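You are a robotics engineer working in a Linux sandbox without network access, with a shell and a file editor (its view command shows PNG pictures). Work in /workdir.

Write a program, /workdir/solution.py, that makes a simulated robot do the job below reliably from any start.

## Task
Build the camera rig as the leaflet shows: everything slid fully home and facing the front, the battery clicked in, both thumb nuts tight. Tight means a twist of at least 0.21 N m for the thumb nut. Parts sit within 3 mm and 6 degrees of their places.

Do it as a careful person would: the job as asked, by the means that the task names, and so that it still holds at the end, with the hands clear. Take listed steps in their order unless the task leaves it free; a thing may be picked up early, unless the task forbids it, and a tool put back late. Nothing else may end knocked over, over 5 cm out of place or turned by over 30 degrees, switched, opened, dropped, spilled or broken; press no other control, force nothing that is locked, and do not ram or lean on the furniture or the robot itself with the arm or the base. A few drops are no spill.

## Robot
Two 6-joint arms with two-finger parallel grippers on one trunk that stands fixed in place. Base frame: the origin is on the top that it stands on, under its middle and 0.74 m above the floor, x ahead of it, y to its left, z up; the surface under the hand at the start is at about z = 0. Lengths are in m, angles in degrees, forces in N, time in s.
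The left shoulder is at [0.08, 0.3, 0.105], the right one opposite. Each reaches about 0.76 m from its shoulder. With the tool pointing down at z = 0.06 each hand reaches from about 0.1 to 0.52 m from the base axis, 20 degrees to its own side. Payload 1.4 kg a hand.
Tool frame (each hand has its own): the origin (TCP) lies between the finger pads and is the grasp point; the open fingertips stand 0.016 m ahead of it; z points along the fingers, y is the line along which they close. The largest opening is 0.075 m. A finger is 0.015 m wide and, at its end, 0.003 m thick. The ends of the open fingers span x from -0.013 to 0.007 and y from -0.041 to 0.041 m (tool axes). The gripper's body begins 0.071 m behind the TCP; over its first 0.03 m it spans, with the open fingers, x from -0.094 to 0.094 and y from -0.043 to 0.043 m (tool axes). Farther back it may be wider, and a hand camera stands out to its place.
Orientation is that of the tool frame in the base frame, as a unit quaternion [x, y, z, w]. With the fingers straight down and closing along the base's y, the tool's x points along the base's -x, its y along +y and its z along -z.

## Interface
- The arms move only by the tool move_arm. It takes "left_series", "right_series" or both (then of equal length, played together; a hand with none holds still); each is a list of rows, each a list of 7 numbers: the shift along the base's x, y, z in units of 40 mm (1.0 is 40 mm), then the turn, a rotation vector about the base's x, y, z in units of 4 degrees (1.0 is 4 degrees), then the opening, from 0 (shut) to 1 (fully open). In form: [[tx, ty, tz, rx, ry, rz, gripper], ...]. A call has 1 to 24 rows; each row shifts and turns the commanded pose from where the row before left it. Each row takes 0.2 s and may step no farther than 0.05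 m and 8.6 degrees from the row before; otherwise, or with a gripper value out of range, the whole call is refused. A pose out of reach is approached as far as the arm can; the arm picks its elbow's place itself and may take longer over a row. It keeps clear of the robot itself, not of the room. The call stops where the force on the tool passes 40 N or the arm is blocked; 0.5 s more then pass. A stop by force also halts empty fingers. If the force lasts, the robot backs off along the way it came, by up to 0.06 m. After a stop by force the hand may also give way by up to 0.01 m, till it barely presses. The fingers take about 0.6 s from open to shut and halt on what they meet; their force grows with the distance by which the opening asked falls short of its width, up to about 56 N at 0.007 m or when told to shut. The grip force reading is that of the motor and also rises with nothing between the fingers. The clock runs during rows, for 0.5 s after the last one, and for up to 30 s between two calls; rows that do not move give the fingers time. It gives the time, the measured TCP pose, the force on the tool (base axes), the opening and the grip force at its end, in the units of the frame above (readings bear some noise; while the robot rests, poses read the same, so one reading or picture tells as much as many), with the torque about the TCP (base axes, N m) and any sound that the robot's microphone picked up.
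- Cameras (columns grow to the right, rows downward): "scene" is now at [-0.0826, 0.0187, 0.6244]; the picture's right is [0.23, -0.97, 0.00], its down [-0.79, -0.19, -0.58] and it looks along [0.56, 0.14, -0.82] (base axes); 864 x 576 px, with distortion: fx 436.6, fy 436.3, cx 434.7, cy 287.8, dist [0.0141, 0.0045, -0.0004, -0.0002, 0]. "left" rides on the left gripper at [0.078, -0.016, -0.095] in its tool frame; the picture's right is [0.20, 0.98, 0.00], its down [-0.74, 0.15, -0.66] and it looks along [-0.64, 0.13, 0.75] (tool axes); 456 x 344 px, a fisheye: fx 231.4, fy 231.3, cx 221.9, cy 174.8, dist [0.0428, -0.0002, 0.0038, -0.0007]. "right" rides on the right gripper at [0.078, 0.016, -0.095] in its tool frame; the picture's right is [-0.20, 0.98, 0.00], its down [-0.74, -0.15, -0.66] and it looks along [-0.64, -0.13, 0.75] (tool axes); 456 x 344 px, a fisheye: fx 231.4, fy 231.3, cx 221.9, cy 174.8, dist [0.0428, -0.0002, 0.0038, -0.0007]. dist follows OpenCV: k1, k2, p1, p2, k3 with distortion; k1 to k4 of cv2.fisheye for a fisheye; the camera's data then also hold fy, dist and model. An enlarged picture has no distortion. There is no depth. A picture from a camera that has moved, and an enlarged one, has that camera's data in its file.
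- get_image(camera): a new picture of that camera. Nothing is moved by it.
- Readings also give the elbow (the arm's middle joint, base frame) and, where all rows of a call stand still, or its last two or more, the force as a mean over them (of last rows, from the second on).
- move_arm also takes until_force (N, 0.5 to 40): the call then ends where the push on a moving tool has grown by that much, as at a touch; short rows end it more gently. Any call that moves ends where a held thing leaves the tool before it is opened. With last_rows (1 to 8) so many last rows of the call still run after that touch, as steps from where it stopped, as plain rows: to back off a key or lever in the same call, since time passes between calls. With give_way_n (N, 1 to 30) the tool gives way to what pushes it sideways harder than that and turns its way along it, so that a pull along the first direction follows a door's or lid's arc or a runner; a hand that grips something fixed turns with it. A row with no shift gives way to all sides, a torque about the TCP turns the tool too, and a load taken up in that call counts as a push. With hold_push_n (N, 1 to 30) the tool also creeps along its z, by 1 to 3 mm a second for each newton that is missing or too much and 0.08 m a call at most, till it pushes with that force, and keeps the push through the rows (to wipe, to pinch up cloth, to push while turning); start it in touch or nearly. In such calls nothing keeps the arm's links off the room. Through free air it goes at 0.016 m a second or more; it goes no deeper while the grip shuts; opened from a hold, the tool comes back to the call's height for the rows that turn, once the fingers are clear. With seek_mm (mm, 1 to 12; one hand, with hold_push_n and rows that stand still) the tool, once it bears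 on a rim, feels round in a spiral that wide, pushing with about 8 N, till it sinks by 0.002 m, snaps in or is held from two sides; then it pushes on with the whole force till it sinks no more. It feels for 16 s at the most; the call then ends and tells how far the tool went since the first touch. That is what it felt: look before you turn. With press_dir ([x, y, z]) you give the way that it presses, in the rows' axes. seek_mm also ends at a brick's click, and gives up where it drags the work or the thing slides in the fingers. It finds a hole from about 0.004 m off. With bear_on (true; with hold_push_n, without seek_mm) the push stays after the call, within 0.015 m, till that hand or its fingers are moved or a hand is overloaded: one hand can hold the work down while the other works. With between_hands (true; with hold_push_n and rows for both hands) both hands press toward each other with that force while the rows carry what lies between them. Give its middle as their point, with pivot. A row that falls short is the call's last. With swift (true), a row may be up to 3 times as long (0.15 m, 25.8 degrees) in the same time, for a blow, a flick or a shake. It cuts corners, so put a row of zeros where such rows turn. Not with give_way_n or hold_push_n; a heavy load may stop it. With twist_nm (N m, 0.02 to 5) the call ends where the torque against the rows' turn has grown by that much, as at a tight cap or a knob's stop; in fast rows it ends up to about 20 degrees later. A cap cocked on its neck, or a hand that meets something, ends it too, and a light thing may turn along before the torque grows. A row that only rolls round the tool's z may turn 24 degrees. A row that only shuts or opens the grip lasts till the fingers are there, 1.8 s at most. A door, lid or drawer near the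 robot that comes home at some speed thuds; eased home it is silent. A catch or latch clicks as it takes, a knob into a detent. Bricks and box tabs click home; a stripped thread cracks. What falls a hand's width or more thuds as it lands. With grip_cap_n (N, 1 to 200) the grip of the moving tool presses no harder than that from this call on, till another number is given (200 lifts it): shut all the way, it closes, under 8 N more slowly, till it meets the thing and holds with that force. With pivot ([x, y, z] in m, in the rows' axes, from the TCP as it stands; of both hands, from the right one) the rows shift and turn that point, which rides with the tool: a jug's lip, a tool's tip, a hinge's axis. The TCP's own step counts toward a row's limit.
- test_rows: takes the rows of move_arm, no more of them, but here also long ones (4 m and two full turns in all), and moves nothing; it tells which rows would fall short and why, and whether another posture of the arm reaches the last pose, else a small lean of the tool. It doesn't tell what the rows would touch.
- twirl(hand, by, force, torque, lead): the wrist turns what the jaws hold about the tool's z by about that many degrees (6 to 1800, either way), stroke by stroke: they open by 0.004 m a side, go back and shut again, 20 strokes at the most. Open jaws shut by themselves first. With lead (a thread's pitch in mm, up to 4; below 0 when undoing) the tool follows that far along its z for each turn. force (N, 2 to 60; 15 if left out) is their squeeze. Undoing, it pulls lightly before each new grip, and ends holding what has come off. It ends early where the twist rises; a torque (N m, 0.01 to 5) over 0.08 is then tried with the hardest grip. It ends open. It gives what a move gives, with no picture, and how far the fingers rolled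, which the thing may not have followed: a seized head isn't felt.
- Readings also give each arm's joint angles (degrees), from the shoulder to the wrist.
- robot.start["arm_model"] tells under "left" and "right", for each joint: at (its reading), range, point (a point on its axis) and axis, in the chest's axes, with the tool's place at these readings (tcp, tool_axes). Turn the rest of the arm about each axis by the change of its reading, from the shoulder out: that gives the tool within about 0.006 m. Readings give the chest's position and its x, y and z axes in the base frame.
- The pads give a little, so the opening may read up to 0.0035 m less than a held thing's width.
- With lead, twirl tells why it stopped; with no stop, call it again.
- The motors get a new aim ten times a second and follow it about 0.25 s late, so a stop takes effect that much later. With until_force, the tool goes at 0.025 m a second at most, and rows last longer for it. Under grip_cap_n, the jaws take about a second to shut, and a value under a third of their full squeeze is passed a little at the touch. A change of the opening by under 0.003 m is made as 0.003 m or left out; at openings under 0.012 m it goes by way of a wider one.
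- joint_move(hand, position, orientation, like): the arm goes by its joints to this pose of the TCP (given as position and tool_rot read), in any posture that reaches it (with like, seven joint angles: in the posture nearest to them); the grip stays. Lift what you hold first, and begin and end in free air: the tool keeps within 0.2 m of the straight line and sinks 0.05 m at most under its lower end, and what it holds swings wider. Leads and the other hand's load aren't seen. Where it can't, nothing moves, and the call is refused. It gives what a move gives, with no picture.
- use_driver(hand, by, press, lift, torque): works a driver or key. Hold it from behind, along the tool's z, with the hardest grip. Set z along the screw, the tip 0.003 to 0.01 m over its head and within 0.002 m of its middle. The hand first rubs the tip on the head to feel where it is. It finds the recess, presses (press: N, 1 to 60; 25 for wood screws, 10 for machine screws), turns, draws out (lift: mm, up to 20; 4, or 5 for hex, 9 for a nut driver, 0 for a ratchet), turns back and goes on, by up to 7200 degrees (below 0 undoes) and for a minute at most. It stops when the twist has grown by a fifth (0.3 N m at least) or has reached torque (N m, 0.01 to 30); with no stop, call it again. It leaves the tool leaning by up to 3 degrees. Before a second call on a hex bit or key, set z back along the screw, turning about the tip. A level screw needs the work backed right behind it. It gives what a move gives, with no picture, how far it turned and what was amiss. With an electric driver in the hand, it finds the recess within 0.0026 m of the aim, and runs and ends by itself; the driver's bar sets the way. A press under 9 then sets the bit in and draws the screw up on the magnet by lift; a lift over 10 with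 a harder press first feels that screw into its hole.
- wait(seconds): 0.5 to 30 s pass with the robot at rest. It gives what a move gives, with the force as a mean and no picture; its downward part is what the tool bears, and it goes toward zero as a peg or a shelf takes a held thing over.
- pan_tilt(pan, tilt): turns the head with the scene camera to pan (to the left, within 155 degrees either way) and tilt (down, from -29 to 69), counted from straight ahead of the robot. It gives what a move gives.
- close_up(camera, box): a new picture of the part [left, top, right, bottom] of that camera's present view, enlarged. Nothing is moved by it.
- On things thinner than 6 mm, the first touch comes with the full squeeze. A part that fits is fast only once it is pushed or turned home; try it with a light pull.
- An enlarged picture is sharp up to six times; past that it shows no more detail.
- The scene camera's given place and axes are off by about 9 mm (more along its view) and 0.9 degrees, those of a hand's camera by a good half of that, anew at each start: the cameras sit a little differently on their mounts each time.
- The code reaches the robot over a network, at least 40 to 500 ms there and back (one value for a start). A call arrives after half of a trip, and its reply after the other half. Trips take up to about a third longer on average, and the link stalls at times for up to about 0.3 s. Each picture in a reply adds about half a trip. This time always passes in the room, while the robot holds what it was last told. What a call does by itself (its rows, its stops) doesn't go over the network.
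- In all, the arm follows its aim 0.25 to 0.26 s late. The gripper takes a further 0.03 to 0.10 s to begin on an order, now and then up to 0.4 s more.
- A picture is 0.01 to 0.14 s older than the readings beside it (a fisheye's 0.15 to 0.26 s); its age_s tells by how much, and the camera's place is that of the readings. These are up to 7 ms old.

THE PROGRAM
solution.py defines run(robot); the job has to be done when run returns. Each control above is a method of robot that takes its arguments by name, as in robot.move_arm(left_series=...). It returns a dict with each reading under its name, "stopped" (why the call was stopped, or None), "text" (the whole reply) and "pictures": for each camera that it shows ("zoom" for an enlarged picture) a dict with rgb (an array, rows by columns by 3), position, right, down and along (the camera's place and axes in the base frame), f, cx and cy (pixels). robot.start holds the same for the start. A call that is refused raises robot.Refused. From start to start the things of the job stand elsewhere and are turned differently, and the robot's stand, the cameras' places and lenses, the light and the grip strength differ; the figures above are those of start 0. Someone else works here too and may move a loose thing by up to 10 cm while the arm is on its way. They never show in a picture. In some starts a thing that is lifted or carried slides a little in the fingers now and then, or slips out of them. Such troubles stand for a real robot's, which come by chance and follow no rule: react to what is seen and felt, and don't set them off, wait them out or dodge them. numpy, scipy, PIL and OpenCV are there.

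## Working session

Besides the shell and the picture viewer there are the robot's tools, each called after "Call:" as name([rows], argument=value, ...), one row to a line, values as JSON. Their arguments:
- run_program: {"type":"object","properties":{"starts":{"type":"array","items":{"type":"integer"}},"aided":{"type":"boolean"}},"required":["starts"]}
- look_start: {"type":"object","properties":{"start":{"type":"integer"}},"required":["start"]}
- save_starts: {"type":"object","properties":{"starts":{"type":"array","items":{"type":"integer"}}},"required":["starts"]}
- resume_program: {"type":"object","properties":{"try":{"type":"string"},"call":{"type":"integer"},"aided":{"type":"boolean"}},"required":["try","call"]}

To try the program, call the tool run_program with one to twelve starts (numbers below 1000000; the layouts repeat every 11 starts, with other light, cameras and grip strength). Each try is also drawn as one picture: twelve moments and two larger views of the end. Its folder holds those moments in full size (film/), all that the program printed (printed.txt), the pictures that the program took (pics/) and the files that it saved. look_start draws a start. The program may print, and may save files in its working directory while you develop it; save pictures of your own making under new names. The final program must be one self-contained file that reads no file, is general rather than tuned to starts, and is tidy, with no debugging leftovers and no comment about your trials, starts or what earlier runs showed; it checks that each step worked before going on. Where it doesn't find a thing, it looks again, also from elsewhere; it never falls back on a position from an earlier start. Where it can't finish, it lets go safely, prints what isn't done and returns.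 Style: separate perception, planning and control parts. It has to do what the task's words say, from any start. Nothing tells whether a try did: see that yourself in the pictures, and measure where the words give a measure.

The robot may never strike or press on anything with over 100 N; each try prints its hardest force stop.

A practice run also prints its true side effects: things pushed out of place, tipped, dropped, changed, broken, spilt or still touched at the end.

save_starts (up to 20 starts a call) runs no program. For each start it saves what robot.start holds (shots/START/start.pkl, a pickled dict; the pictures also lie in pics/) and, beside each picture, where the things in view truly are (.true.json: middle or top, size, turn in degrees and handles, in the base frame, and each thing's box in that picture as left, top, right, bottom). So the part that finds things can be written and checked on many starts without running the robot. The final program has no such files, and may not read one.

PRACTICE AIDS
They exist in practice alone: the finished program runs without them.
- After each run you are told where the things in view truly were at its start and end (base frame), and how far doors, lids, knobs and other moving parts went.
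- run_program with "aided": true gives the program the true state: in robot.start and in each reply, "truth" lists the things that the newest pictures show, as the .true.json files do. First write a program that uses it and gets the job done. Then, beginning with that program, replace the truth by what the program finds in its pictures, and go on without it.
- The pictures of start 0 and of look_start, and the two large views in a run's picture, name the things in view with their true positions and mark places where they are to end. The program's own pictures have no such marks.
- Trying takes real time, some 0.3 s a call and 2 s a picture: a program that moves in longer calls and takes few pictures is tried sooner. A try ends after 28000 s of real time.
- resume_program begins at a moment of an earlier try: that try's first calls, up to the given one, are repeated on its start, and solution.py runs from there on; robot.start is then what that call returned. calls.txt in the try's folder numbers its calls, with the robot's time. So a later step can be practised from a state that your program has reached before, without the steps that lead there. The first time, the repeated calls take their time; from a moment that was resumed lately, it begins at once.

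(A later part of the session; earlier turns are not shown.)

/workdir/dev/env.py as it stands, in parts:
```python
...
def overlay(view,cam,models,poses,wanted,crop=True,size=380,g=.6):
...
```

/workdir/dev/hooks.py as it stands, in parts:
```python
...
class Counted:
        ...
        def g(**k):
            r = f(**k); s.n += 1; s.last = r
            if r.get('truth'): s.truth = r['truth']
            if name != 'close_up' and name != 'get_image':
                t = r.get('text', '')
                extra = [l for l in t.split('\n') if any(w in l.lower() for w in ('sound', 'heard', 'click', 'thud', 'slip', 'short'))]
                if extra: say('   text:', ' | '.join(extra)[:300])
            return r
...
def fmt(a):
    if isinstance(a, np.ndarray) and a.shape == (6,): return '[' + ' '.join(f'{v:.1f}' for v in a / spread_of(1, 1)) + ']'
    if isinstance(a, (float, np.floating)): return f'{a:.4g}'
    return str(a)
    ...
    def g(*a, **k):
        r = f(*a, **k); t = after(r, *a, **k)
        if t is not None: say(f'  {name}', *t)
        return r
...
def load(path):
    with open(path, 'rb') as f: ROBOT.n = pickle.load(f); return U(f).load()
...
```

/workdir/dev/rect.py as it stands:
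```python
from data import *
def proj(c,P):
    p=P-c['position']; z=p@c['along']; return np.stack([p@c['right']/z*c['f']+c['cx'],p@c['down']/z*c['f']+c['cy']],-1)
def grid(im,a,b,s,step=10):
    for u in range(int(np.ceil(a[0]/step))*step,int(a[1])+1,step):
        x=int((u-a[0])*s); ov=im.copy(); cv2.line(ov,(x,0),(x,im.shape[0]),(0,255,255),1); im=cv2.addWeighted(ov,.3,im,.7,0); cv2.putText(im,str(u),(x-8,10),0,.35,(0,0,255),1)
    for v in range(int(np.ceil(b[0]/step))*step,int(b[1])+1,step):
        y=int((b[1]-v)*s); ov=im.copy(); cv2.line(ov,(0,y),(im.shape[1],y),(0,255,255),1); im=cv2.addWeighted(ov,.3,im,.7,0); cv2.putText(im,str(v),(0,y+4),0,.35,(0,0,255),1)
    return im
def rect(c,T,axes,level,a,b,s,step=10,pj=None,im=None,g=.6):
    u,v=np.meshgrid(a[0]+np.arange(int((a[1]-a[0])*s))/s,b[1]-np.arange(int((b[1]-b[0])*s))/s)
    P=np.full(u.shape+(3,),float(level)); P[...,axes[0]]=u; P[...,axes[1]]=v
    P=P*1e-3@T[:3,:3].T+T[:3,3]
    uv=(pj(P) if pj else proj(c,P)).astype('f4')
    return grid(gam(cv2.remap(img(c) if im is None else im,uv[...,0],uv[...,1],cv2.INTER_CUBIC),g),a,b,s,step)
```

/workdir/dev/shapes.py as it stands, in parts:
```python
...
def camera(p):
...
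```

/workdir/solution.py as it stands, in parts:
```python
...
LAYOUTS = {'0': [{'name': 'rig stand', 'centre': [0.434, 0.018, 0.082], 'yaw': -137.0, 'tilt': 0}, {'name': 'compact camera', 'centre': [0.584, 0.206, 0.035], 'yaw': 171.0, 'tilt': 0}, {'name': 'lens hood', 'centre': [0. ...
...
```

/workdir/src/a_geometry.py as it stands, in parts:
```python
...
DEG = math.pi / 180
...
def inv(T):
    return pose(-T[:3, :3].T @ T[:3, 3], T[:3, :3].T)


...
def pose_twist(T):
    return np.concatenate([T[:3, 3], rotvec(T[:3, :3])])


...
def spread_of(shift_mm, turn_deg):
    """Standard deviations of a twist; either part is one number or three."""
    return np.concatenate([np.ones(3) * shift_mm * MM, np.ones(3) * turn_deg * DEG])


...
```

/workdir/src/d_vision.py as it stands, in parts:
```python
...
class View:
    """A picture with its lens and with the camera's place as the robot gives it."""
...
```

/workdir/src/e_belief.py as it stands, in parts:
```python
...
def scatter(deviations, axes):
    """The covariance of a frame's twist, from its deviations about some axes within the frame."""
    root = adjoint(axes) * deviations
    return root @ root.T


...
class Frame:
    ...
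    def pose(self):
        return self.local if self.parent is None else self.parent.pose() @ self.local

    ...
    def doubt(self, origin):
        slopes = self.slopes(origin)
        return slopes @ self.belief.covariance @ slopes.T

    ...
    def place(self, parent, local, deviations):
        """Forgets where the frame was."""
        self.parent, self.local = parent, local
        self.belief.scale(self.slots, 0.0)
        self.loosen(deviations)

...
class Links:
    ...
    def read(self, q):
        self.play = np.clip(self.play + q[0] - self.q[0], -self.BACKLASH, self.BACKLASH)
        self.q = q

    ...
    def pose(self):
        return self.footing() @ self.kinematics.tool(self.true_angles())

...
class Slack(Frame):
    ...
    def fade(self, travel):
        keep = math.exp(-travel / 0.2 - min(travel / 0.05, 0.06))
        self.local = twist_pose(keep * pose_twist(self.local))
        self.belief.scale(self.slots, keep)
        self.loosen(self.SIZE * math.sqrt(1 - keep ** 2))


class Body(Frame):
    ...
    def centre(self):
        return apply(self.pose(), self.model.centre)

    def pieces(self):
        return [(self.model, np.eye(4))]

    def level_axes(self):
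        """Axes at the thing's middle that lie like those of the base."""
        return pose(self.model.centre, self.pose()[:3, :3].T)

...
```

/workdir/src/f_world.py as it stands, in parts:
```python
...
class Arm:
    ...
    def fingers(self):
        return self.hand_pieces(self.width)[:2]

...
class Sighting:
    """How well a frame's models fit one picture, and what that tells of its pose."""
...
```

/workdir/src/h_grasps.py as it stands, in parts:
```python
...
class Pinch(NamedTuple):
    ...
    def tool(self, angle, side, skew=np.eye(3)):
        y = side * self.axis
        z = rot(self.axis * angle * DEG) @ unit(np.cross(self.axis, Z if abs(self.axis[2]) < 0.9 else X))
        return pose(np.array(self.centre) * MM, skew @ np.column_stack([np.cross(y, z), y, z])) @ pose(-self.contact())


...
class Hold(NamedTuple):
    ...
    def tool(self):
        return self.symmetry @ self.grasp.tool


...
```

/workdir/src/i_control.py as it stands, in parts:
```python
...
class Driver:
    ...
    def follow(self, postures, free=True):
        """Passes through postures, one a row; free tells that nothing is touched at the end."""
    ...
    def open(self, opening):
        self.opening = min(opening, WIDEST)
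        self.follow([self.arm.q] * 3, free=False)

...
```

```bash
cd /workdir && cat dev/hooks.py dev/m3.py dev/build.py dev/lg.sh dev/sh.py dev/env.py dev/ed.py
```

```text
# ---- development hooks ----
import pickle, io, os, sys, time, json
np.set_printoptions(precision=2, suppress=True, linewidth=200)
class Counted:
    def __init__(s, robot, n=0): s.r = robot; s.n = n; s.start = robot.start; s.Refused = robot.Refused; s.truth = {}; s.last = None
    def __getattr__(s, name):
        f = getattr(s.r, name)
        def g(**k):
            r = f(**k); s.n += 1; s.last = r
            if r.get('truth'): s.truth = r['truth']
            if name != 'close_up' and name != 'get_image':
                t = r.get('text', '')
                extra = [l for l in t.split('\n') if any(w in l.lower() for w in ('sound', 'heard', 'click', 'thud', 'slip', 'short'))]
                if extra: say('   text:', ' | '.join(extra)[:300])
            return r
        return g
ROBOT = None
LOG = open('log.txt', 'w')
def fmt(a):
    if isinstance(a, np.ndarray) and a.shape == (6,): return '[' + ' '.join(f'{v:.1f}' for v in a / spread_of(1, 1)) + ']'
    if isinstance(a, (float, np.floating)): return f'{a:.4g}'
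    return str(a)
def say(*a): LOG.write(f'{ROBOT.n if ROBOT else 0} ' + ' '.join(map(fmt, a)) + '\n'); LOG.flush()
def spy(cls, name, after):
    f = getattr(cls, name) if isinstance(cls, type) else globals()[name]
    def g(*a, **k):
        r = f(*a, **k); t = after(r, *a, **k)
        if t is not None: say(f'  {name}', *t)
        return r
    if isinstance(cls, type): setattr(cls, name, g)
    else: globals()[name] = g
def mis(s):
    a, b, c = s.misfit(); return f'short {a/MM:.1f} beside {b/MM:.1f} turn {c/DEG:.1f}'
def frc(s): return np.round(s.host.pose()[:3, :3].T @ s.driver.force, 0)
def tiperr(s): return np.round((apply(s.body.pose_in(s.host), s.tips) - apply(s.joint.at(0), s.tips)) / MM, 1).tolist()
spy(Fitting, 'try_mouth', lambda r, s, d, a: (a, r, tiperr(s), frc(s)))
spy(Fitting, 'approach', lambda r, s: (tiperr(s), 'doubt', np.sqrt(np.diag(s.body.doubt(s.host)))))
spy(Fitting, 'wiggle', lambda r, s, *a: (a, mis(s), frc(s)))
spy(Fitting, 'slide_to', lambda r, s, *a: ('   ', mis(s), frc(s)))
spy(Fitting, 'advance', lambda r, s: (mis(s),))
spy(Fitting, 'inspect', lambda r, s, c: (mis(s),))
spy(Fitting, 'regrasp', lambda r, s: (mis(s),))
spy(Fitting, 'twist', lambda r, s, a: (f'{r:.2f} h {s.short()/MM:.1f} w {s.arm.width/MM:.1f}',))
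spy(Driver, 'home_in', lambda r, s, g, o, m, t: (f'{m()/MM:.2f}',))
spy(Handler, 'reach', lambda r, s, b, h, *a: (pose_twist(inv(b.pose() @ h.tool()) @ h.arm.tool.pose()),))
spy(Handler, 'seize', lambda r, s, b, h: None if b.joint else (f'{h.arm.width/MM:.1f}/{h.grasp.pinch.width}', ROBOT.last[h.arm.hand + '_grasp_force']))
spy(Handler, 'check_load', lambda r, s, a: (pose_twist(inv(a.load.grasp.pads()) @ inv(a.load.local) @ pose(a.load.grasp.pinch.contact())),))
def describe(leg):
    if leg is None: return 'NONE'
    T = leg.body.pose() @ leg.pick.tool()
    return f"{leg.body.kind} {leg.pick.arm.hand[0]}{leg.pick.grasp.pinch.centre}{'S'*leg.pick.grasp.skewed}{np.arccos(-T[2,2])/DEG:.0f}deg cost {leg.cost:.1f} " + ('PASS' if leg.taker else 'seat' if leg.goal is None else f'put {leg.goal[:2,3].round(2)}')
spy(None, 'plan_leg', lambda r, *a: (describe(r),))
spy(None, 'plan_stroke', lambda r, *a: (r and (r[0].hand, round(np.arccos(-r[1].tool[2, 2]) / DEG), 6 * len(r[2]) - 6),))
_learn = Driver.learn
def _l(s, start):
    with open('follow.pkl', 'ab') as f: pickle.dump(dict(hand=s.arm.hand, start=start, q=s.arm.q, miss=s.command - s.lean * s.friction - s.bearing(s.arm.q) - s.arm.q, lean=s.lean.copy(), friction=s.friction.copy(), load=s.arm.load and s.arm.load.kind), f)
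    _learn(s, start)
Driver.learn = _l
_tr = Trouble.__init__
def _t(s, *a): _tr(s, *a); say('TROUBLE', *a)
Trouble.__init__ = _t
SHARED = {**{'M' + k: v for k, v in MODELS.items()}, **{'H' + k: v for k, v in HANDLINGS.items()}}
class P(pickle.Pickler):
    def persistent_id(s, o):
        if isinstance(o, Counted): return 'robot'
        if isinstance(o, type) and globals().get(o.__name__) is o and o.__module__ == World.__module__: return 'C' + o.__name__
        if isinstance(o, (Model, Handling)): return next(k for k, v in SHARED.items() if v is o)
class U(pickle.Unpickler):
    def persistent_load(s, k): return ROBOT if k == 'robot' else globals()[k[1:]] if k[0] == 'C' else SHARED[k]
def _gs(s): return {**s.__dict__, 'rgb': None, 'ov': None, '_levels': []}
View.__getstate__ = _gs
def save(state, tag):
    with open(f'state_{tag.replace(" ", "_")}.pkl', 'wb') as f: pickle.dump(ROBOT.n, f); P(f).dump(state)
    say('SAVED', tag)
def load(path):
    with open(path, 'rb') as f: ROBOT.n = pickle.load(f); return U(f).load()
_init = Sighting.__init__
SHOTS = [0]
def _sight(s, world, view, camera, frame, pieces, leeway=0.0):
    _init(s, world, view, camera, frame, pieces, leeway)
    s.view, s.name = view, getattr(frame, 'kind', 'tool')
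    if s.length > 0 and CFG.get('draw', 1):
        cams, poses = s.fit.place(s.fit.x); s.px = Edges(view, cams[0], s.fit.models, poses, s.fit.wanted, 3, 1500).pixels
Sighting.__init__ = _sight
def _seen(s, w, view, camera, body):
    if s.length > 0 and CFG.get('draw', 1):
        if not hasattr(view, 'ov'): view.ov = (255 * (view.rgb[:, :, ::-1] / 255.) ** .6).astype('u1').copy(); view.n = ROBOT.n
        for x, y in np.rint(s.px).astype(int):
            if 0 <= y < view.ov.shape[0] and 0 <= x < view.ov.shape[1]: view.ov[y, x] = (255, 0, 255) if s.good else (0, 255, 255)
        cv2.imwrite(f'ov{view.n:04d}.jpg', view.ov, [1, 88])
    if s.length > 0: say('     see', camera.name[0], s.name, f'{s.score:.2f} {s.length*1e3:.0f}mm', s.fit.x, 'WIDE' * (np.ndim(s.leeway) > 0) + ('' if s.good else ' BAD' if s.shown else ' few'))
spy(World, 'observe', _seen)
def kind_of(n): return {'leaflet': 'easel'}.get(n.split()[-1], n.split()[-1])
def truth_world(robot):
    w = World(robot); tr = robot.start['truth']; tr = tr['things'] if isinstance(tr, dict) else tr
    st = next(t for t in tr if 'stand' in t['name'])
    lay = min(LAYOUTS.values(), key=lambda l: np.linalg.norm(np.array(l[0]['centre']) - st['centre']))
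    for t in lay:
        n = kind_of(t['name']); T = flat_pose(*t['centre'][:2], t['yaw'] * DEG, .005 if n == 'filter' else 0)
        if t['tilt']: T = T @ rest(n, LYING)
        b = w.add(n, T, spread_of(0.1, 0.1)); b.loosen(spread_of(np.array([1.5, 1.5, 0]), np.array([0, 0, 1])), pose(rotation=T[:3, :3].T))
        if n == 'easel': w.wall = np.r_[-T[:3, 1], T[:3, 1] @ T[:3, 3] + .2]
    w.on_table = np.array([b.pose()[:2, 3] for b in w.bodies] + [a.kinematics.base[:2] for a in w.arms])
    return w
def truth_of(body):
    tr = ROBOT.truth; tr = tr['things'] if isinstance(tr, dict) else tr
    c = [t for t in tr if kind_of(t['name']) == body.kind]
    return min(c, key=lambda t: np.linalg.norm(body.centre() - t['centre'])) if c else None
def run(robot):
    global ROBOT
    ROBOT = Counted(robot)
    if 'state' in CFG:
        k = load('/workdir/runs/' + CFG['state']); w = k.world
    else:
        w = truth_world(ROBOT); k = Handler(w)
        for a in w.arms: w.find_mount(a)
        for d in k.drivers.values(): d.park()
        stand = w.of_kind('stand')[0]; w.face(stand.centre())
        for b in [stand] + [b for b in w.bodies if b.kind in ('camera', 'bar', 'light', 'holder', 'battery')]: w.look_at(w.scene, b)
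        k.done = []; save(k, 'start')
    for j in JOINTS:
        if j.name in k.done or j.name in CFG.get('skip', ()): continue
        say('=====', j.name, f'cpu {time.process_time():.0f}', time.strftime('%H:%M:%S'))
        host = w.of_kind(j.host)[0]
        body = min((b for b in w.of_kind(j.kind) if b.joint is None), key=lambda b: np.linalg.norm(b.centre() - apply(host.pose(), np.array(j.seat) * MM)))
        try:
            Fitting(k, j, body, host).run(1.5 * MM)
        except Trouble as e:
            print(j.name, e); return
        k.done.append(j.name); save(k, j.name)
        if j.name == CFG.get('until'): break
    for d in k.drivers.values(): d.park()
    w.face(stand.centre())
import sys,glob,json
main=sys.argv[1]; cfg=dict(a.split('=',1) for a in sys.argv[2:])
for k,v in cfg.items():
    try: cfg[k]=eval(v)
    except Exception: pass
s=''.join(open(f).read() for f in sorted(glob.glob('src/*.py')))
s+='\nCFG = '+repr(cfg)+'\nLAYOUTS = '+repr(json.load(open('dev/layouts.json')))+'\n'+open('dev/hooks.py').read()+open(main).read()
compile(s,'solution.py','exec'); open('solution.py','w').write(s)
#!/bin/bash
for r in runs/$1*; do echo $r; grep -vE "  see.*([^DE]|D )$|SAVED|check_load|  reach|seize|slide_to${2:+|$2}" $r/log.txt | sed -E 's/ +/ /g' | cut -c1-150; done
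import sys,cv2,glob,numpy as np
run=glob.glob('runs/'+sys.argv[1])[0]; ims=[]; H=int(sys.argv[2])
allf=sorted(glob.glob(run+'/ov*.jpg')); fs=[]
for a in sys.argv[3:]:
    if a.startswith('-'): fs+=allf[int(a):]
    elif '-' in a: lo,hi=map(int,a.split('-')); fs+=[f for f in allf if lo<=int(f[-8:-4])<=hi]
    else: fs.append(run+'/ov%04d.jpg'%int(a))
for f in fs:
    im=cv2.imread(f); s=H/im.shape[0]; im=cv2.resize(im,None,fx=s,fy=s,interpolation=cv2.INTER_AREA if s<1 else cv2.INTER_CUBIC)[:H]
    cv2.putText(im,f[-8:-4],(2,14),0,.5,(0,255,0),1); ims.append(im)
rows=[[]]
for im in ims:
    if sum(i.shape[1] for i in rows[-1])+im.shape[1]>1400 and rows[-1]: rows.append([])
    rows[-1].append(im)
rows=[np.hstack(r) for r in rows]; W=max(r.shape[1] for r in rows)
cv2.imwrite('out/a.png',np.vstack([np.pad(r,((0,0),(0,W-r.shape[1]),(0,0))) for r in rows]))
import os,glob
os.environ['OPENBLAS_NUM_THREADS']='1'
for f in sorted(glob.glob('src/*.py')): exec(compile(open(f).read(),f,'exec'))
from rect import *
import time,sys
np.set_printoptions(precision=2,suppress=True,linewidth=170)
def mkview(p,cam):
    return View(dict(p,rgb=cv2.imdecode(p['jpg'],1)),cam)
def overlay(view,cam,models,poses,wanted,crop=True,size=380,g=.6):
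    im=gam(view.rgb[:,:,::-1],g).copy(); e=Edges(view,cam,models,poses,wanted,3,2000)
    if not len(e.pixels): return np.zeros((size,size,3),'u1')
    lo,hi=e.pixels.min(0),e.pixels.max(0); c=(lo+hi)/2; w=(hi-lo).max()*1.15+10
    if not crop: c=view.size/2; w=view.size.max()
    s=size/w; M=np.array([[s,0,size/2-c[0]*s],[0,s,size/2-c[1]*s]])
    if s<.8: im=cv2.GaussianBlur(im,(0,0),.4/s)
    im=cv2.warpAffine(im,M,(size,size),flags=cv2.INTER_CUBIC)
    for p in e.pixels*s+M[:,2]:
        x,y=int(round(p[0])),int(round(p[1]))
        if 0<=x<size and 0<=y<size: im[y,x]=(255,0,255)
    return im
def kind(n): return {'leaflet':'easel'}.get(n.split()[-1],n.split()[-1])
def truepose(t):
    n=kind(t['name']); T=flat_pose(*t['centre'][:2],t['yaw']*DEG,.005 if n=='filter' else 0)
    return n,T
def toolof(r,h): return pose(r[h+'_position'],Rotation.from_quat(r[h+'_tool_rot']).as_matrix())
def sub(fn, *pairs):
    s=open(fn).read()
    for a,b in zip(pairs[::2],pairs[1::2]):
        assert s.count(a)==1,(fn,s.count(a),a)
        s=s.replace(a,b)
    open(fn,'w').write(s)
def cut(fn,a,b,new):
    s=open(fn).read(); i=s.index(a); j=s.index(b,i) if b else len(s)
    open(fn,'w').write(s[:i]+new+s[j:])
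```

```bash
cd /workdir && tail -25 runs/032_start9/log.txt; tail -12 runs/032_start9/calls.txt | cut -c1-400; head -30 runs/032_start9/log.txt; ls runs/032_start9 runs/032_start9/pics | head -120 | tr '\n' ' '
```

```text
162      see s stand 1.32 215mm [-0.1 0.1 0.1 0.0 0.0 -0.0] 
162      see s grip 1.10 182mm [0.1 0.2 0.4 0.2 -0.2 -0.0] 
162   approach [[1.0, 0.9, 128.6]] doubt [0.6 0.5 0.6 0.3 0.3 1.0]
166   home_in 0.41
167   try_mouth 0 True [[-0.1, -0.6, 118.6]] [-2.  3.  2.]
168   slide_to     short 92.6 beside 1.4 turn 0.3 [-1.  4.  2.]
169   slide_to     short 66.6 beside 1.2 turn 0.5 [0. 4. 1.]
170   slide_to     short 41.3 beside 1.0 turn 0.2 [-2.  3.  2.]
171   slide_to     short 16.7 beside 0.7 turn 0.0 [-0.  3.  1.]
172   slide_to     short 2.5 beside 0.6 turn 0.1 [0. 0. 2.]
173   slide_to     short 1.3 beside 0.5 turn 0.2 [-0.  1.  2.]
174   wiggle (3,) short 0.5 beside 1.4 turn 0.2 [-2.  2.  0.]
176   advance short 0.8 beside 0.7 turn 0.4
177      see l stand 1.02 239mm [0.3 -0.1 -0.2 0.2 -0.1 -0.1] 
177      see l grip 0.90 315mm [-0.1 -0.5 0.0 -0.7 0.1 0.0] 
180      see l stand 1.09 341mm [0.0 -0.4 0.1 -0.0 0.1 0.0] 
180      see l grip 1.00 331mm [-0.2 0.1 -0.2 -0.2 -0.5 0.0] 
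181      see s stand 1.04 147mm [0.0 0.3 0.1 0.0 0.0 -0.1] 
181      see s grip 0.90 191mm [0.0 0.5 0.1 0.5 -0.1 -0.0] 
181   inspect short 0.9 beside 0.4 turn 0.6
181 SAVED left grip
181 ===== right grip cpu 15 07:03:59
181   plan_leg grip r(0, 0, 65)30deg cost 0.6 seat
187      see r grip 0.18 349mm [2.9 3.6 1.2 -0.2 -0.8 -0.1]  BAD
187 TROUBLE the grip is not where it was
176 315.6 s move_arm
177 315.9 s close_up
178 317.6 s move_arm
179 319.8 s move_arm
180 320.0 s close_up
181 320.4 s close_up
182 326.4 s move_arm
183 330.6 s move_arm
184 336.2 s move_arm
185 341.7 s move_arm
186 343.7 s move_arm
187 344.0 s close_up
9      see s stand 1.16 2818mm [1.9 -6.2 -5.4 -0.9 0.1 -1.2] 
10      see s camera 1.12 1395mm [-2.2 3.1 -0.5 0.2 0.5 -0.3] 
11      see s bar 1.38 211mm [1.3 0.2 -0.1 0.0 0.0 0.1] 
12      see s light 1.23 821mm [1.3 -0.8 -2.4 0.1 0.3 -0.5] 
13      see s battery 1.20 364mm [-0.2 0.0 -0.0 0.7 0.0 0.5] 
14      see s holder 1.20 541mm [-0.3 0.1 0.2 0.1 0.1 -0.3] 
14 SAVED start
14 ===== camera cpu 1 06:58:48
14   plan_leg camera l(0, -15, 39.5)50deg cost 0.9 seat
17      see l camera 1.07 1099mm [4.1 -0.3 -8.4 -1.8 -1.0 -0.9] 
19      see l camera 1.17 636mm [-0.2 0.3 0.2 -0.3 0.2 0.3] 
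20   reach [-0.2 1.1 0.0 -0.2 0.0 -0.3]
21   seize 43.0/44.2 53.5
23      see l camera 1.16 585mm [0.0 -0.0 0.1 -0.3 0.3 -0.2] 
23   check_load [0.2 0.1 0.1 0.0 -0.3 -0.4]
26      see l camera 1.21 585mm [0.1 0.4 -0.0 -0.0 -0.1 0.0] 
26   check_load [0.4 0.1 -0.1 0.0 -0.3 -0.4]
27      see l stand 0.95 2013mm [-1.7 2.3 1.4 1.0 0.4 0.5] 
27      see l camera 1.13 582mm [0.2 0.1 -0.2 -0.1 0.0 -0.1] 
28      see l stand 1.09 811mm [-0.2 -0.1 0.3 -0.1 -0.2 -0.3] 
28      see l camera 1.31 498mm [0.0 0.2 0.0 0.1 -0.1 -0.0] 
29      see s stand 1.20 1186mm [-0.1 0.4 -0.3 -0.2 -0.0 0.0] 
29      see s camera 1.22 714mm [-0.1 -0.6 -0.5 0.5 0.1 -0.2] 
31      see l stand 1.14 337mm [-0.4 0.1 -0.2 0.1 -0.0 0.1] 
31      see l camera 1.20 272mm [-0.1 0.1 -0.0 -0.0 -0.0 0.0] 
32      see s stand 1.19 1215mm [-0.0 0.3 0.0 -0.1 -0.0 0.0] 
32      see s camera 1.26 690mm [-0.1 -0.2 -0.2 0.4 -0.0 -0.0] 
32   approach [[0.4, -47.4, 5.3]] doubt [0.3 0.3 0.3 0.2 0.1 0.2]
33   home_in 0.78
35   slide_to     short 34.7 beside 0.7 turn 0.8 [ 0. -3. -2.]
runs/032_start9: calls.txt film film.png follow.pkl log.txt ov0009.jpg ov0010.jpg ov0011.jpg ov0012.jpg ov0013.jpg ov0014.jpg ov0017.jpg ov0019.jpg ov0023.jpg ov0026.jpg ov0027.jpg ov0028.jpg ov0029.jpg ov0031.jpg ov0032.jpg ov0041.jpg ov0044.jpg ov0045.jpg ov0047.jpg ov0049.jpg ov0053.jpg ov0056.jpg ov0057.jpg ov0058.jpg ov0059.jpg ov0061.jpg ov0062.jpg ov0072.jpg ov0075.jpg ov0076.jpg ov0079.jpg ov0088.jpg ov0089.jpg ov0092.jpg ov0094.jpg ov0100.jpg ov0103.jpg ov0104.jpg ov0111.jpg ov0115.jpg ov0117.jpg ov0123.jpg ov0127.jpg ov0128.jpg ov0129.jpg ov0130.jpg ov0132.jpg ov0133.jpg ov0140.jpg ov0143.jpg ov0144.jpg ov0147.jpg ov0149.jpg ov0153.jpg ov0156.jpg ov0157.jpg ov0158.jpg ov0159.jpg ov0161.jpg ov0162.jpg ov0177.jpg ov0180.jpg ov0181.jpg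 ov0187.jpg pics printed.txt solution.py state_battery.pkl state_camera.pkl state_hood.pkl state_left_grip.pkl state_start.pkl  runs/032_start9/pics: 000_left.json 000_left.png 000_right.json 000_right.png 000_scene.json 000_scene.png 001_zoom.json 001_zoom.png 002_zoom.json 002_zoom.png 010_scene.json 010_scene.png 011_zoom.json 011_zoom.png 012_zoom.json 012_zoom.png 013_zoom.json 013_zoom.png 014_zoom.json 014_zoom.png 015_zoom.json 015_zoom.png 016_zoom.json 016_zoom.png 020_zoom.json 020_zoom.png 023_zoom.json 023_zoom.png 028_zoom.json 028_zoom.png 032_zoom.json 032_zoom.png 033_left.json 033_left.png 034_zoom.json 034_zoom.png 036_zoom.json 036_zoom.png 038_zoom.json 038_zoom.png 
```

```bash
cd /workdir && python3 - <<'E'
import json
L=json.load(open('dev/layouts.json'))
for k,l in L.items():
    print(k, ' | '.join(f"{t['name'].split()[-1][:5]} {t['centre'][0]:.2f},{t['centre'][1]:.2f} {t['yaw']:.0f}{'T' if t['tilt'] else ''}" for t in l))
E
```

```text
0 stand 0.43,0.02 -137 | camer 0.58,0.21 171 | hood 0.68,0.12 -105 | grip 0.45,0.32 -145 | grip 0.34,-0.18 -126 | bar 0.21,0.22 -118 | light 0.25,-0.20 55 | filte 0.28,0.07 -164 | micro 0.19,-0.06 45 | winds 0.12,0.04 119 | batte 0.43,0.21 -126 | nut 0.36,0.13 -115 | nut 0.28,-0.09 44 | holde 0.28,0.07 -164 | leafl 0.57,-0.15 -135
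1 stand 0.43,0.11 -89 | camer 0.44,0.30 -90 | hood 0.28,0.38 -179 | grip 0.36,0.28 25 | grip 0.34,-0.15 138 | bar 0.18,0.17 81 | light 0.27,0.06 13 | filte 0.48,-0.12 -58 | micro 0.65,-0.18 125 | winds 0.26,-0.21 -166 | batte 0.28,0.26 -106T | nut 0.31,0.12 74 | nut 0.28,-0.04 -3 | holde 0.48,-0.12 -58 | leafl 0.66,0.10 -90
2 stand 0.48,0.17 -136 | camer 0.67,0.26 -133 | hood 0.69,0.39 -16 | grip 0.75,0.33 103 | grip 0.35,-0.07 129 | bar 0.36,0.46 8 | light 0.32,-0.18 55 | filte 0.34,0.03 -167 | micro 0.26,0.10 151 | winds 0.20,-0.10 -175 | batte 0.58,0.34 73T | nut 0.47,0.34 -112 | nut 0.38,0.26 -61 | holde 0.34,0.02 -167 | leafl 0.65,-0.01 -135
3 stand 0.46,0.05 -136 | camer 0.61,0.23 -101 | hood 0.73,0.28 -5 | grip 0.82,0.28 62 | grip 0.27,-0.21 15 | bar 0.36,0.29 74 | light 0.18,-0.15 114 | filte 0.23,-0.03 -109 | micro 0.23,0.11 37 | winds 0.14,-0.01 165 | batte 0.48,0.23 -111 | nut 0.43,0.18 -147 | nut 0.30,0.04 104 | holde 0.23,-0.03 -109 | leafl 0.61,-0.12 -135
4 stand 0.43,0.20 -134 | camer 0.62,0.34 -119 | hood 0.42,0.50 114 | grip 0.74,0.31 -111 | grip 0.18,0.17 128 | bar 0.24,0.41 -180 | light 0.24,-0.10 117 | filte 0.26,0.08 -149 | micro 0.38,-0.19 -177 | winds 0.20,0.00 136 | batte 0.49,0.40 104T | nut 0.36,0.30 -140 | nut 0.28,0.19 -134 | leafl 0.61,0.03 -135 | holde 0.26,0.08 -149
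5 stand 0.42,0.30 -90 | camer 0.45,0.55 -3 | hood 0.28,0.61 -20 | grip 0.18,0.18 27 | bar 0.20,0.37 -82 | light 0.47,0.04 14 | filte 0.38,0.07 -85 | micro 0.32,0.05 13 | winds 0.48,-0.11 158 | batte 0.36,0.53 6T | nut 0.41,0.46 -126 | nut 0.29,0.27 46 | holde 0.38,0.07 -85 | leafl 0.66,0.30 -90 | grip 0.42,0.76 52
6 stand 0.41,0.16 -135 | camer 0.55,0.32 -166 | hood 0.53,0.46 108 | grip 0.69,0.39 50 | grip 0.16,-0.06 81 | bar 0.27,0.43 -127 | light 0.09,-0.10 -56 | filte 0.24,0.02 -123 | micro 0.26,-0.10 -170 | winds 0.10,0.15 -17 | batte 0.42,0.41 123T | nut 0.34,0.27 -114 | nut 0.24,0.14 -112 | holde 0.24,0.02 -123 | leafl 0.57,-0.01 -135
7 stand 0.54,0.11 -142 | camer 0.65,0.29 -131 | hood 0.74,0.37 4 | grip 0.63,0.39 -84 | grip 0.37,-0.28 128 | bar 0.34,0.27 31 | light 0.13,-0.13 24 | filte 0.37,-0.06 -116 | micro 0.27,-0.13 -129 | winds 0.21,0.10 -19 | batte 0.56,0.36 -6T | nut 0.46,0.25 -62 | nut 0.39,0.14 114 | holde 0.37,-0.06 -116 | leafl 0.68,-0.04 -135
8 stand 0.45,-0.18 -40 | camer 0.28,-0.01 -20 | hood 0.13,0.07 -43 | grip 0.11,-0.12 58 | grip 0.61,-0.25 -140 | bar 0.23,-0.29 -51 | light 0.72,-0.52 125 | filte 0.60,-0.35 -58 | micro 0.64,-0.46 -108 | winds 0.36,-0.44 124 | batte 0.23,-0.11 -20T | nut 0.32,-0.25 -9 | nut 0.42,-0.35 -30 | leafl 0.61,-0.03 -45 | holde 0.60,-0.35 -58
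9 stand 0.40,0.09 -133 | camer 0.57,0.26 -150 | hood 0.72,0.31 -55 | grip 0.71,0.23 6 | grip 0.22,-0.16 76 | bar 0.30,0.39 -136 | light 0.12,-0.12 -169 | filte 0.22,-0.03 -131 | micro 0.02,-0.19 134 | winds 0.21,0.22 -60 | batte 0.35,0.23 -129 | nut 0.39,0.30 -10 | nut 0.25,0.14 -4 | holde 0.22,-0.03 -131 | leafl 0.57,-0.08 -135
10 stand 0.43,0.05 -135 | camer 0.62,0.21 98 | hood 0.59,0.38 -90 | grip 0.67,0.32 -17 | grip 0.13,-0.13 172 | bar 0.29,0.25 -123 | light 0.35,-0.32 88 | filte 0.28,-0.07 -125 | micro 0.29,-0.17 -71 | winds 0.15,0.07 152 | batte 0.52,0.34 -171T | nut 0.42,0.22 100 | nut 0.28,0.08 -160 | holde 0.28,-0.07 -125 | leafl 0.61,-0.12 -135
```

```bash
cd /workdir && cat > dev/c1.py <<'E'
exec(open('dev/env.py').read())
import pickle, json
CFG={}; LAYOUTS=json.load(open('dev/layouts.json'))
os.chdir('/tmp'); exec(open('/workdir/dev/hooks.py').read()); os.chdir('/workdir')
class Dummy: start=None; Refused=Exception
ROBOT=Counted(Dummy())
E
cat > /tmp/t.py <<'E'
exec(open('dev/c1.py').read())
k=load('runs/032_start9/state_left_grip.pkl'); w=k.world
for a in w.arms:
    print(a.hand, a.q/DEG, a.links.errors/DEG, 'base', fmt(pose_twist(a.links.base.pose())), 'slack', fmt(pose_twist(a.tool.local)))
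    print('   tool doubt', fmt(np.sqrt(np.diag(a.tool.doubt(None)))), 'cam', fmt(np.sqrt(np.diag(a.camera.doubt(a.tool)))), fmt(pose_twist(a.camera.local)))
    print('   true-read', fmt(pose_twist(inv(a.kinematics.tool(a.q))@a.tool.pose())))
for b in w.bodies: print(b.kind, b.centre(), fmt(np.sqrt(np.diag(b.doubt(None)))))
E
python3 /tmp/t.py; python3 dev/sh.py '032_start9' 600 187; ls runs/032_start9/pics | tail -4; cat runs/032_start9/printed.txt | tail -30
```

```text
215_zoom.json
215_zoom.png
222_zoom.json
222_zoom.png
right grip the grip is not where it wasTraceback (most recent call last):
  File "/tmp/t.py", line 1, in <module>
    exec(open('dev/c1.py').read())
    ~~~~^^^^^^^^^^^^^^^^^^^^^^^^^^
  File "<string>", line 1, in <module>
  File "<string>", line 4, in <module>
ModuleNotFoundError: No module named 'rect'
```

View /workdir/runs/032_start9/film.png

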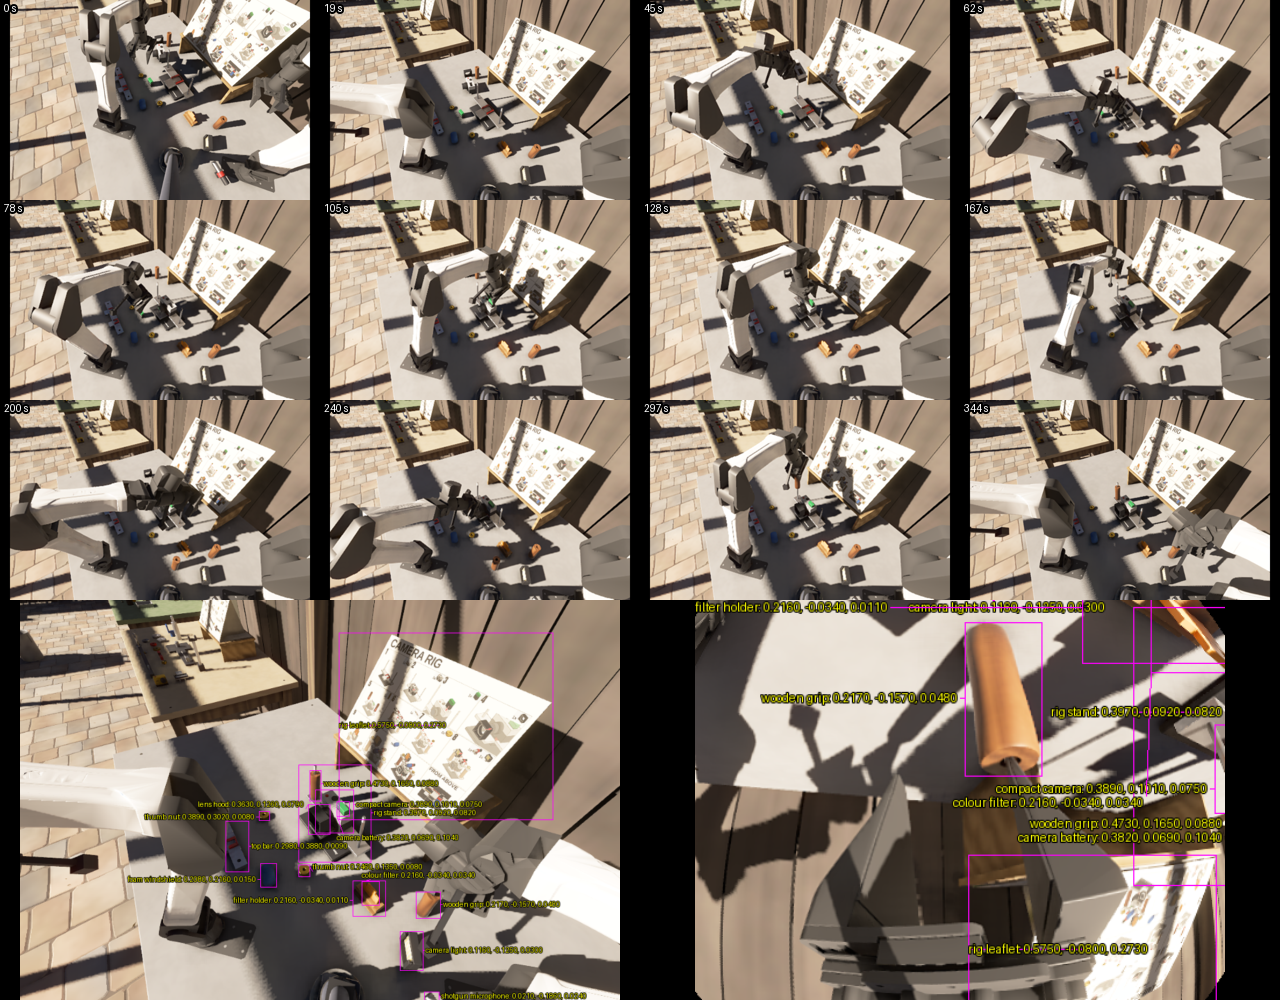

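```bash
cd /workdir && sed -i "1i import sys; sys.path.insert(0,'/workdir/dev')" dev/c1.py && python3 /tmp/t.py; cat runs/032_start9/pics/222_zoom.json; cat runs/032_start9/pics/000_right.json
```

```text
left [-19.23  12.57  90.21  47.82   4.41  -4.01] [ 0.2   0.12  0.15 -1.77 -1.47 -0.73  0.    0.03  0.01  0.45  1.21  0.  ] base [54.5 302.5 2.8 -0.1 -0.5 0.1] slack [-0.4 -0.1 0.2 -0.0 0.0 0.0]
   tool doubt [0.7 0.7 0.6 0.2 0.2 0.3] cam [0.4 0.4 0.3 0.1 0.2 0.2] [84.8 -14.5 -94.7 -34.6 -27.8 75.0]
   true-read [-1.1 -1.3 -5.0 1.3 -1.3 -1.1]
right [-110.42  -25.48  100.52   75.38   -0.11   -0.48] [ 0.    0.26  0.62 -0.61 -0.    0.    0.    0.05  0.02  0.47  1.2  -0.  ] base [61.7 -300.0 2.5 -0.0 -0.8 0.0] slack [-0.0 0.0 0.0 -0.0 0.0 0.0]
   tool doubt [8.3 6.7 4.1 0.9 1.6 2.0] cam [0.6 0.7 0.4 0.3 0.2 0.2] [76.3 15.7 -93.5 -29.5 -36.4 97.1]
   true-read [0.6 -1.2 3.1 -0.7 1.0 0.3]
stand [0.4  0.09 0.08] [0.6 0.6 0.1 0.1 0.1 0.1]
camera [0.39 0.1  0.08] [0.7 0.7 0.3 0.2 0.2 0.2]
hood [0.36 0.13 0.08] [0.7 0.7 0.4 0.4 0.3 0.4]
grip [0.47 0.17 0.09] [0.7 0.7 0.4 0.4 0.4 1.8]
grip [ 0.22 -0.16  0.05] [1.5 1.5 0.1 0.1 0.1 1.0]
bar [0.3  0.39 0.01] [0.8 0.9 0.1 0.1 0.1 0.4]
light [ 0.11 -0.13  0.03] [0.8 0.8 0.1 0.1 0.1 0.4]
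filter [ 0.22 -0.03  0.03] [1.5 1.5 0.1 0.1 0.1 1.0]
microphone [ 0.02 -0.19  0.02] [1.5 1.5 0.1 0.1 0.1 1.0]
windshield [0.21 0.22 0.02] [1.5 1.5 0.1 0.1 0.1 1.0]
battery [0.38 0.07 0.1 ] [0.8 0.8 0.6 0.7 0.7 0.6]
nut [0.39 0.3  0.01] [1.5 1.5 0.1 0.1 0.1 1.0]
nut [0.25 0.14 0.01] [1.5 1.5 0.1 0.1 0.1 1.0]
holder [ 0.22 -0.03  0.01] [0.6 0.8 0.1 0.1 0.1 0.4]
easel [ 0.57 -0.08  0.2 ] [1.5 1.5 0.1 0.1 0.1 1.0]
{"position": [0.0863, -0.106, 0.1603], "right": [0.4134, 0.9019, 0.1249], "down": [0.2444, -0.242, 0.9389], "along": [0.8771, -0.3577, -0.3205], "f": 404.2, "cx": 244.3, "cy": 394.3, "age_s": 0.23}{"position": [0.2289, -0.2793, 0.2161], "right": [0.2002, 0.9797, 0.0087], "down": [0.7373, -0.1565, 0.6572], "along": [0.6452, -0.1251, -0.7537], "f": 231.4, "cx": 221.9, "cy": 174.8, "fy": 231.3, "dist": [0.0428, -0.0002, 0.0038, -0.0007], "model": "fisheye", "age_s": 0.207}
```

```bash
cd /workdir && cat > /tmp/t.py <<'E'
exec(open('dev/c1.py').read())
k=load('runs/032_start9/state_left_grip.pkl'); w=k.world
f=open('runs/032_start9/follow.pkl','rb'); L=[]
while True:
    try: L.append(pickle.load(f))
    except EOFError: break
for l in L[-3:]: print(l['hand'], l['q']/DEG, l['miss']/DEG)
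a=w.arms[1]; q=L[-1]['q']; a.tool.fade(1); a.links.read(q); a.q=q; a.width=0.053
p=json.load(open('runs/032_start9/pics/222_zoom.json')); p['rgb']=cv2.imread('runs/032_start9/pics/222_zoom.png')[:,:,::-1]
v=View(p,'right'); g=[b for b in w.bodies if b.kind=='grip'][1]
print('given vs believed cam', fmt(pose_twist(inv(v.given)@a.camera.pose())))
print('doubt', fmt(np.sqrt(np.diag(g.doubt(a.camera)))))
print('tool in grip', fmt(pose_twist(inv(g.pose())@a.tool.pose())))
print('read tool', a.kinematics.tool(q)[:3,3], 'true', a.tool.pose()[:3,3], g.centre())
ims=[overlay(v,a.camera.pose(),[g.model]+[m for m,_ in a.fingers()],[g.pose()]+[a.tool.pose()@T for _,T in a.fingers()],[0,1,2],crop=False,size=500)]
s=Sighting(w,v,a.camera,g,g.pieces(),scatter(spread_of([20,20,5],[2,2,2]),g.level_axes()))
print(s.score, fmt(s.fit.x))
c,ps=s.fit.place(s.fit.x)
ims.append(overlay(v,c[0],s.fit.models,ps,[0],crop=False,size=500))
cv2.imwrite('out/a.png',np.hstack(ims))
E
python3 /tmp/t.py
```

```text
left [-19.21  24.34  51.31  75.18   4.49  -4.11] [-0.   -0.25  0.05 -0.02  0.13  0.24]
left [110.33 -25.28  99.94  75.11   0.01   0.21] [-0.33  0.28  0.06 -0.11 -0.01 -0.21]
right [ 61.18 -23.3  124.91  68.81 -29.53  73.69] [ 0.45  0.42  0.66  0.24  1.06 -0.06]
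given vs believed cam [-1.5 -0.5 1.6 -0.6 -0.4 0.2]
doubt [8.7 5.8 3.6 1.0 1.9 2.0]
tool in grip [1.7 25.0 118.6 110.3 108.3 -29.8]
read tool [ 0.19 -0.15  0.12] true [ 0.19 -0.15  0.12] [ 0.22 -0.16  0.05]
0.9883233204762637 [36.5 16.1 9.9 -2.2 -3.7 -0.7]
```

View /workdir/out/a.png

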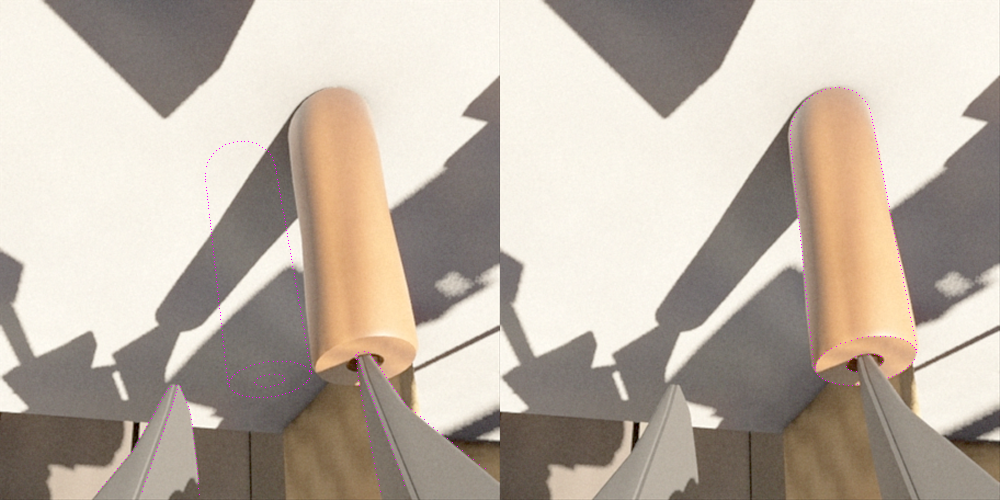

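```bash
cd /workdir && ls runs | tr '\n' ' '; echo; cat dev/cal1.py dev/data.py dev/obs.py | cut -c1-220; echo ----; cat dev/exp4.py | cut -c1-200; ls runs/006_start*/ | head -40; du -sh runs; df -h . | tail -1
```

```text
002_start0 003_start0 004_start1 004_start10 004_start11 004_start12 004_start2 004_start3 004_start4 004_start5 004_start6 004_start7 004_start8 004_start9 005_start1 006_start12 006_start13 006_start14 006_start16 006_start19 006_start20 006_start21 007_start12 008_start12 008_start14 008_start15 008_start17 008_start19 009_start12 010_start12 010_start23 011_start0 011_start3 012_start3 013_start3 013_start9 014_start9 015_start9 016_start9 017_start9 018_start9 019_start9 020_start9 021_start9 022_start9 023_start9 024_start9 025_start9 026_start9 027_start9 028_start9 029_start9 030_start9 031_start9 032_start1 032_start9 
exec(open('dev/env.py').read())
M={k:BUILD[k](PAR[k]) for k in BUILD}
out={}
for run in sorted(glob.glob('runs/006*')):
    run=run.split('/')[1]; E=[e for e in logs(run) if e['tag']!='wide']
    views=[mkview(e['pic']['zoom'],'scene') for e in E]
    names=['plate']; poses=[np.eye(4)]
    for e in E:
        t=e['tag']
        if t['name']=='plate' or t.get('tilt'): continue
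        n,T=truepose(t); names.append(n); poses.append(T)
        if n=='filter': names.append('holder'); poses.append(shift(z=-.005)@T)
    models=[M[n] for n in names]
    t0=time.time()
    want=[i for i,n in enumerate(names) if n in('plate','grip','nut','hood','bar','windshield','stand','camera','light','microphone')]
    f=Fit(views,models,want,lambda x:([v.given@twist_pose(x) for v in views],poses),np.diag([.006,.006,.012,.012,.012,.012])**2).run(searches=3)
    x0=f.x
    print(run,f.x[:3]*1e3,f.x[3:]/DEG,{names[i]:round(f.support[i],2) for i in want},round(time.time()-t0,1))
    out[run]=x0
pickle.dump(out,open('dev/cal1.pkl','wb'))
import pickle,glob,cv2,numpy as np
def logs(pat):
    for f in sorted(glob.glob(f'runs/{pat}/log.pkl')):
        L=pickle.load(open(f,'rb'))
        for e in L:
            e['run']=f.split('/')[1]
            yield e
def img(p): return cv2.imdecode(p["jpg"],1)[:,:,::-1].copy()
def gam(im,g=.6): return (255*(im/255.)**g).astype('u1')
def sheet(ims,n,path):
    ims=list(ims)
    while len(ims)%n: ims.append(ims[0]*0)
    cv2.imwrite(path,np.vstack([np.hstack(ims[i:i+n]) for i in range(0,len(ims),n)]))
exec(open('dev/env.py').read())
def scene_obs():
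    cal=pickle.load(open('dev/cal1.pkl','rb')); O=[]
    for run in cal:
        E=[e for e in logs(run) if e['tag']!='wide']
        things=[]
        for e in E:
            t=e['tag']
            if t['name']=='plate' or t.get('tilt'): continue
            n,T=truepose(t); things.append((n,T))
            if n=='filter': things.append(('holder',shift(z=-.005)@T))
        for e in E:
            t=e['tag']
            if t.get('tilt'): continue
            v=mkview(e['pic']['zoom'],'scene'); cam=v.given@twist_pose(cal[run])
            L=[('plate',np.eye(4))] if t['name']=='plate' else [truepose(t)]
            if L[0][0]=='filter': L.append(('holder',shift(z=-.005)@L[0][1]))
            for n,T in L:
                O.append(dict(run=run,name=n,T=T,view=v,cam=cam,others=[(a,b) for a,b in things if not(a==n and np.allclose(b,T)) and np.linalg.norm(b[:2,3]-T[:2,3])<.25]))
    return O
----
def run(robot):
    st=[t for t in robot.start['truth'] if 'stand' in t['name']][0]['centre']
    things=min(LAYOUTS.values(),key=lambda L:np.linalg.norm(np.subtract([t for t in L if 'stand' in t['name']][0]['centre'],st)))
    m=Mini(robot,things); rng=np.random.default_rng(int(abs(robot.start['left_position'][0])*1e5))
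    m.note(robot.start,'start')
    main='right' if st[1]<-.1 else 'left'; other='left' if main=='right' else 'right'
    for h,n in ((other,14),(main,44)):
        m.park(main if h==other else other); K=m.K[h]; sp=m.space(h); Q=[]
        while len(Q)<n:
            t=things[rng.integers(len(things))]; onrig=rng.random()<.45 and h==main
            c=np.array(st if onrig else t['centre']); P=np.r_[c[:2]+rng.normal(size=2)*.06,rng.uniform(.1,.28) if onrig else rng.uniform(.05,.16)]
            az=math.atan2(*(P-K.base)[1::-1])+rng.normal()*.4; tilt=rng.uniform(-10,75)*DEG
            T=pose(P,rot(Z*az)@rot(Y*(math.pi-tilt))@rot(Z*rng.normal()*(1. if tilt<.5 else .4))); q,room=K.solve(T)
            if room>4*DEG and sp.clearance(q[None])[0]>.03 and 'leaf' not in t['name'] and np.linalg.norm(P[:2]-st[:2])<.36: Q.append(q)
        first=True
        while Q:
            i=int(np.argmin([stride(m.cmd[h],q) for q in Q])); q=Q.pop(i)
            t0=time.process_time()
            if not m.go(h,q): continue
            m.r=robot.wait(seconds=.5)
            m.note(robot.get_image(camera=h),('cal',h))
            if len(Q)%7==3:
                for k in range(2):
                    d=rng.normal(size=6)*DEG*1.2; m.play(h,np.array([q+d,q+d,q+d])); m.note(robot.get_image(camera=h),('cal',h))
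            if first or len(Q)==5:
                first=False
                for g in (1,.55,.1):
                    m.grip[h]=g; m.r=robot.move_arm(**{h+'_series':[[0]*6+[g]]*3})
                    m.note(robot.close_up(camera=h,box=[108,105,338,275]),('ownz',h,g))
                m.grip[h]=1
        print(h,'done',m.r['clock'])
    m.save()
runs/006_start12/:
calls.txt
film
film.png
log.pkl
pics
printed.txt
solution.py

runs/006_start13/:
calls.txt
film
film.png
log.pkl
pics
printed.txt
solution.py

runs/006_start14/:
calls.txt
film
film.png
log.pkl
pics
printed.txt
solution.py

runs/006_start16/:
calls.txt
film
film.png
log.pkl
pics
printed.txt
solution.py

runs/006_start19/:
calls.txt
film
film.png
990M	runs
/dev/vda        252G  2.4G   79G   3% /
```

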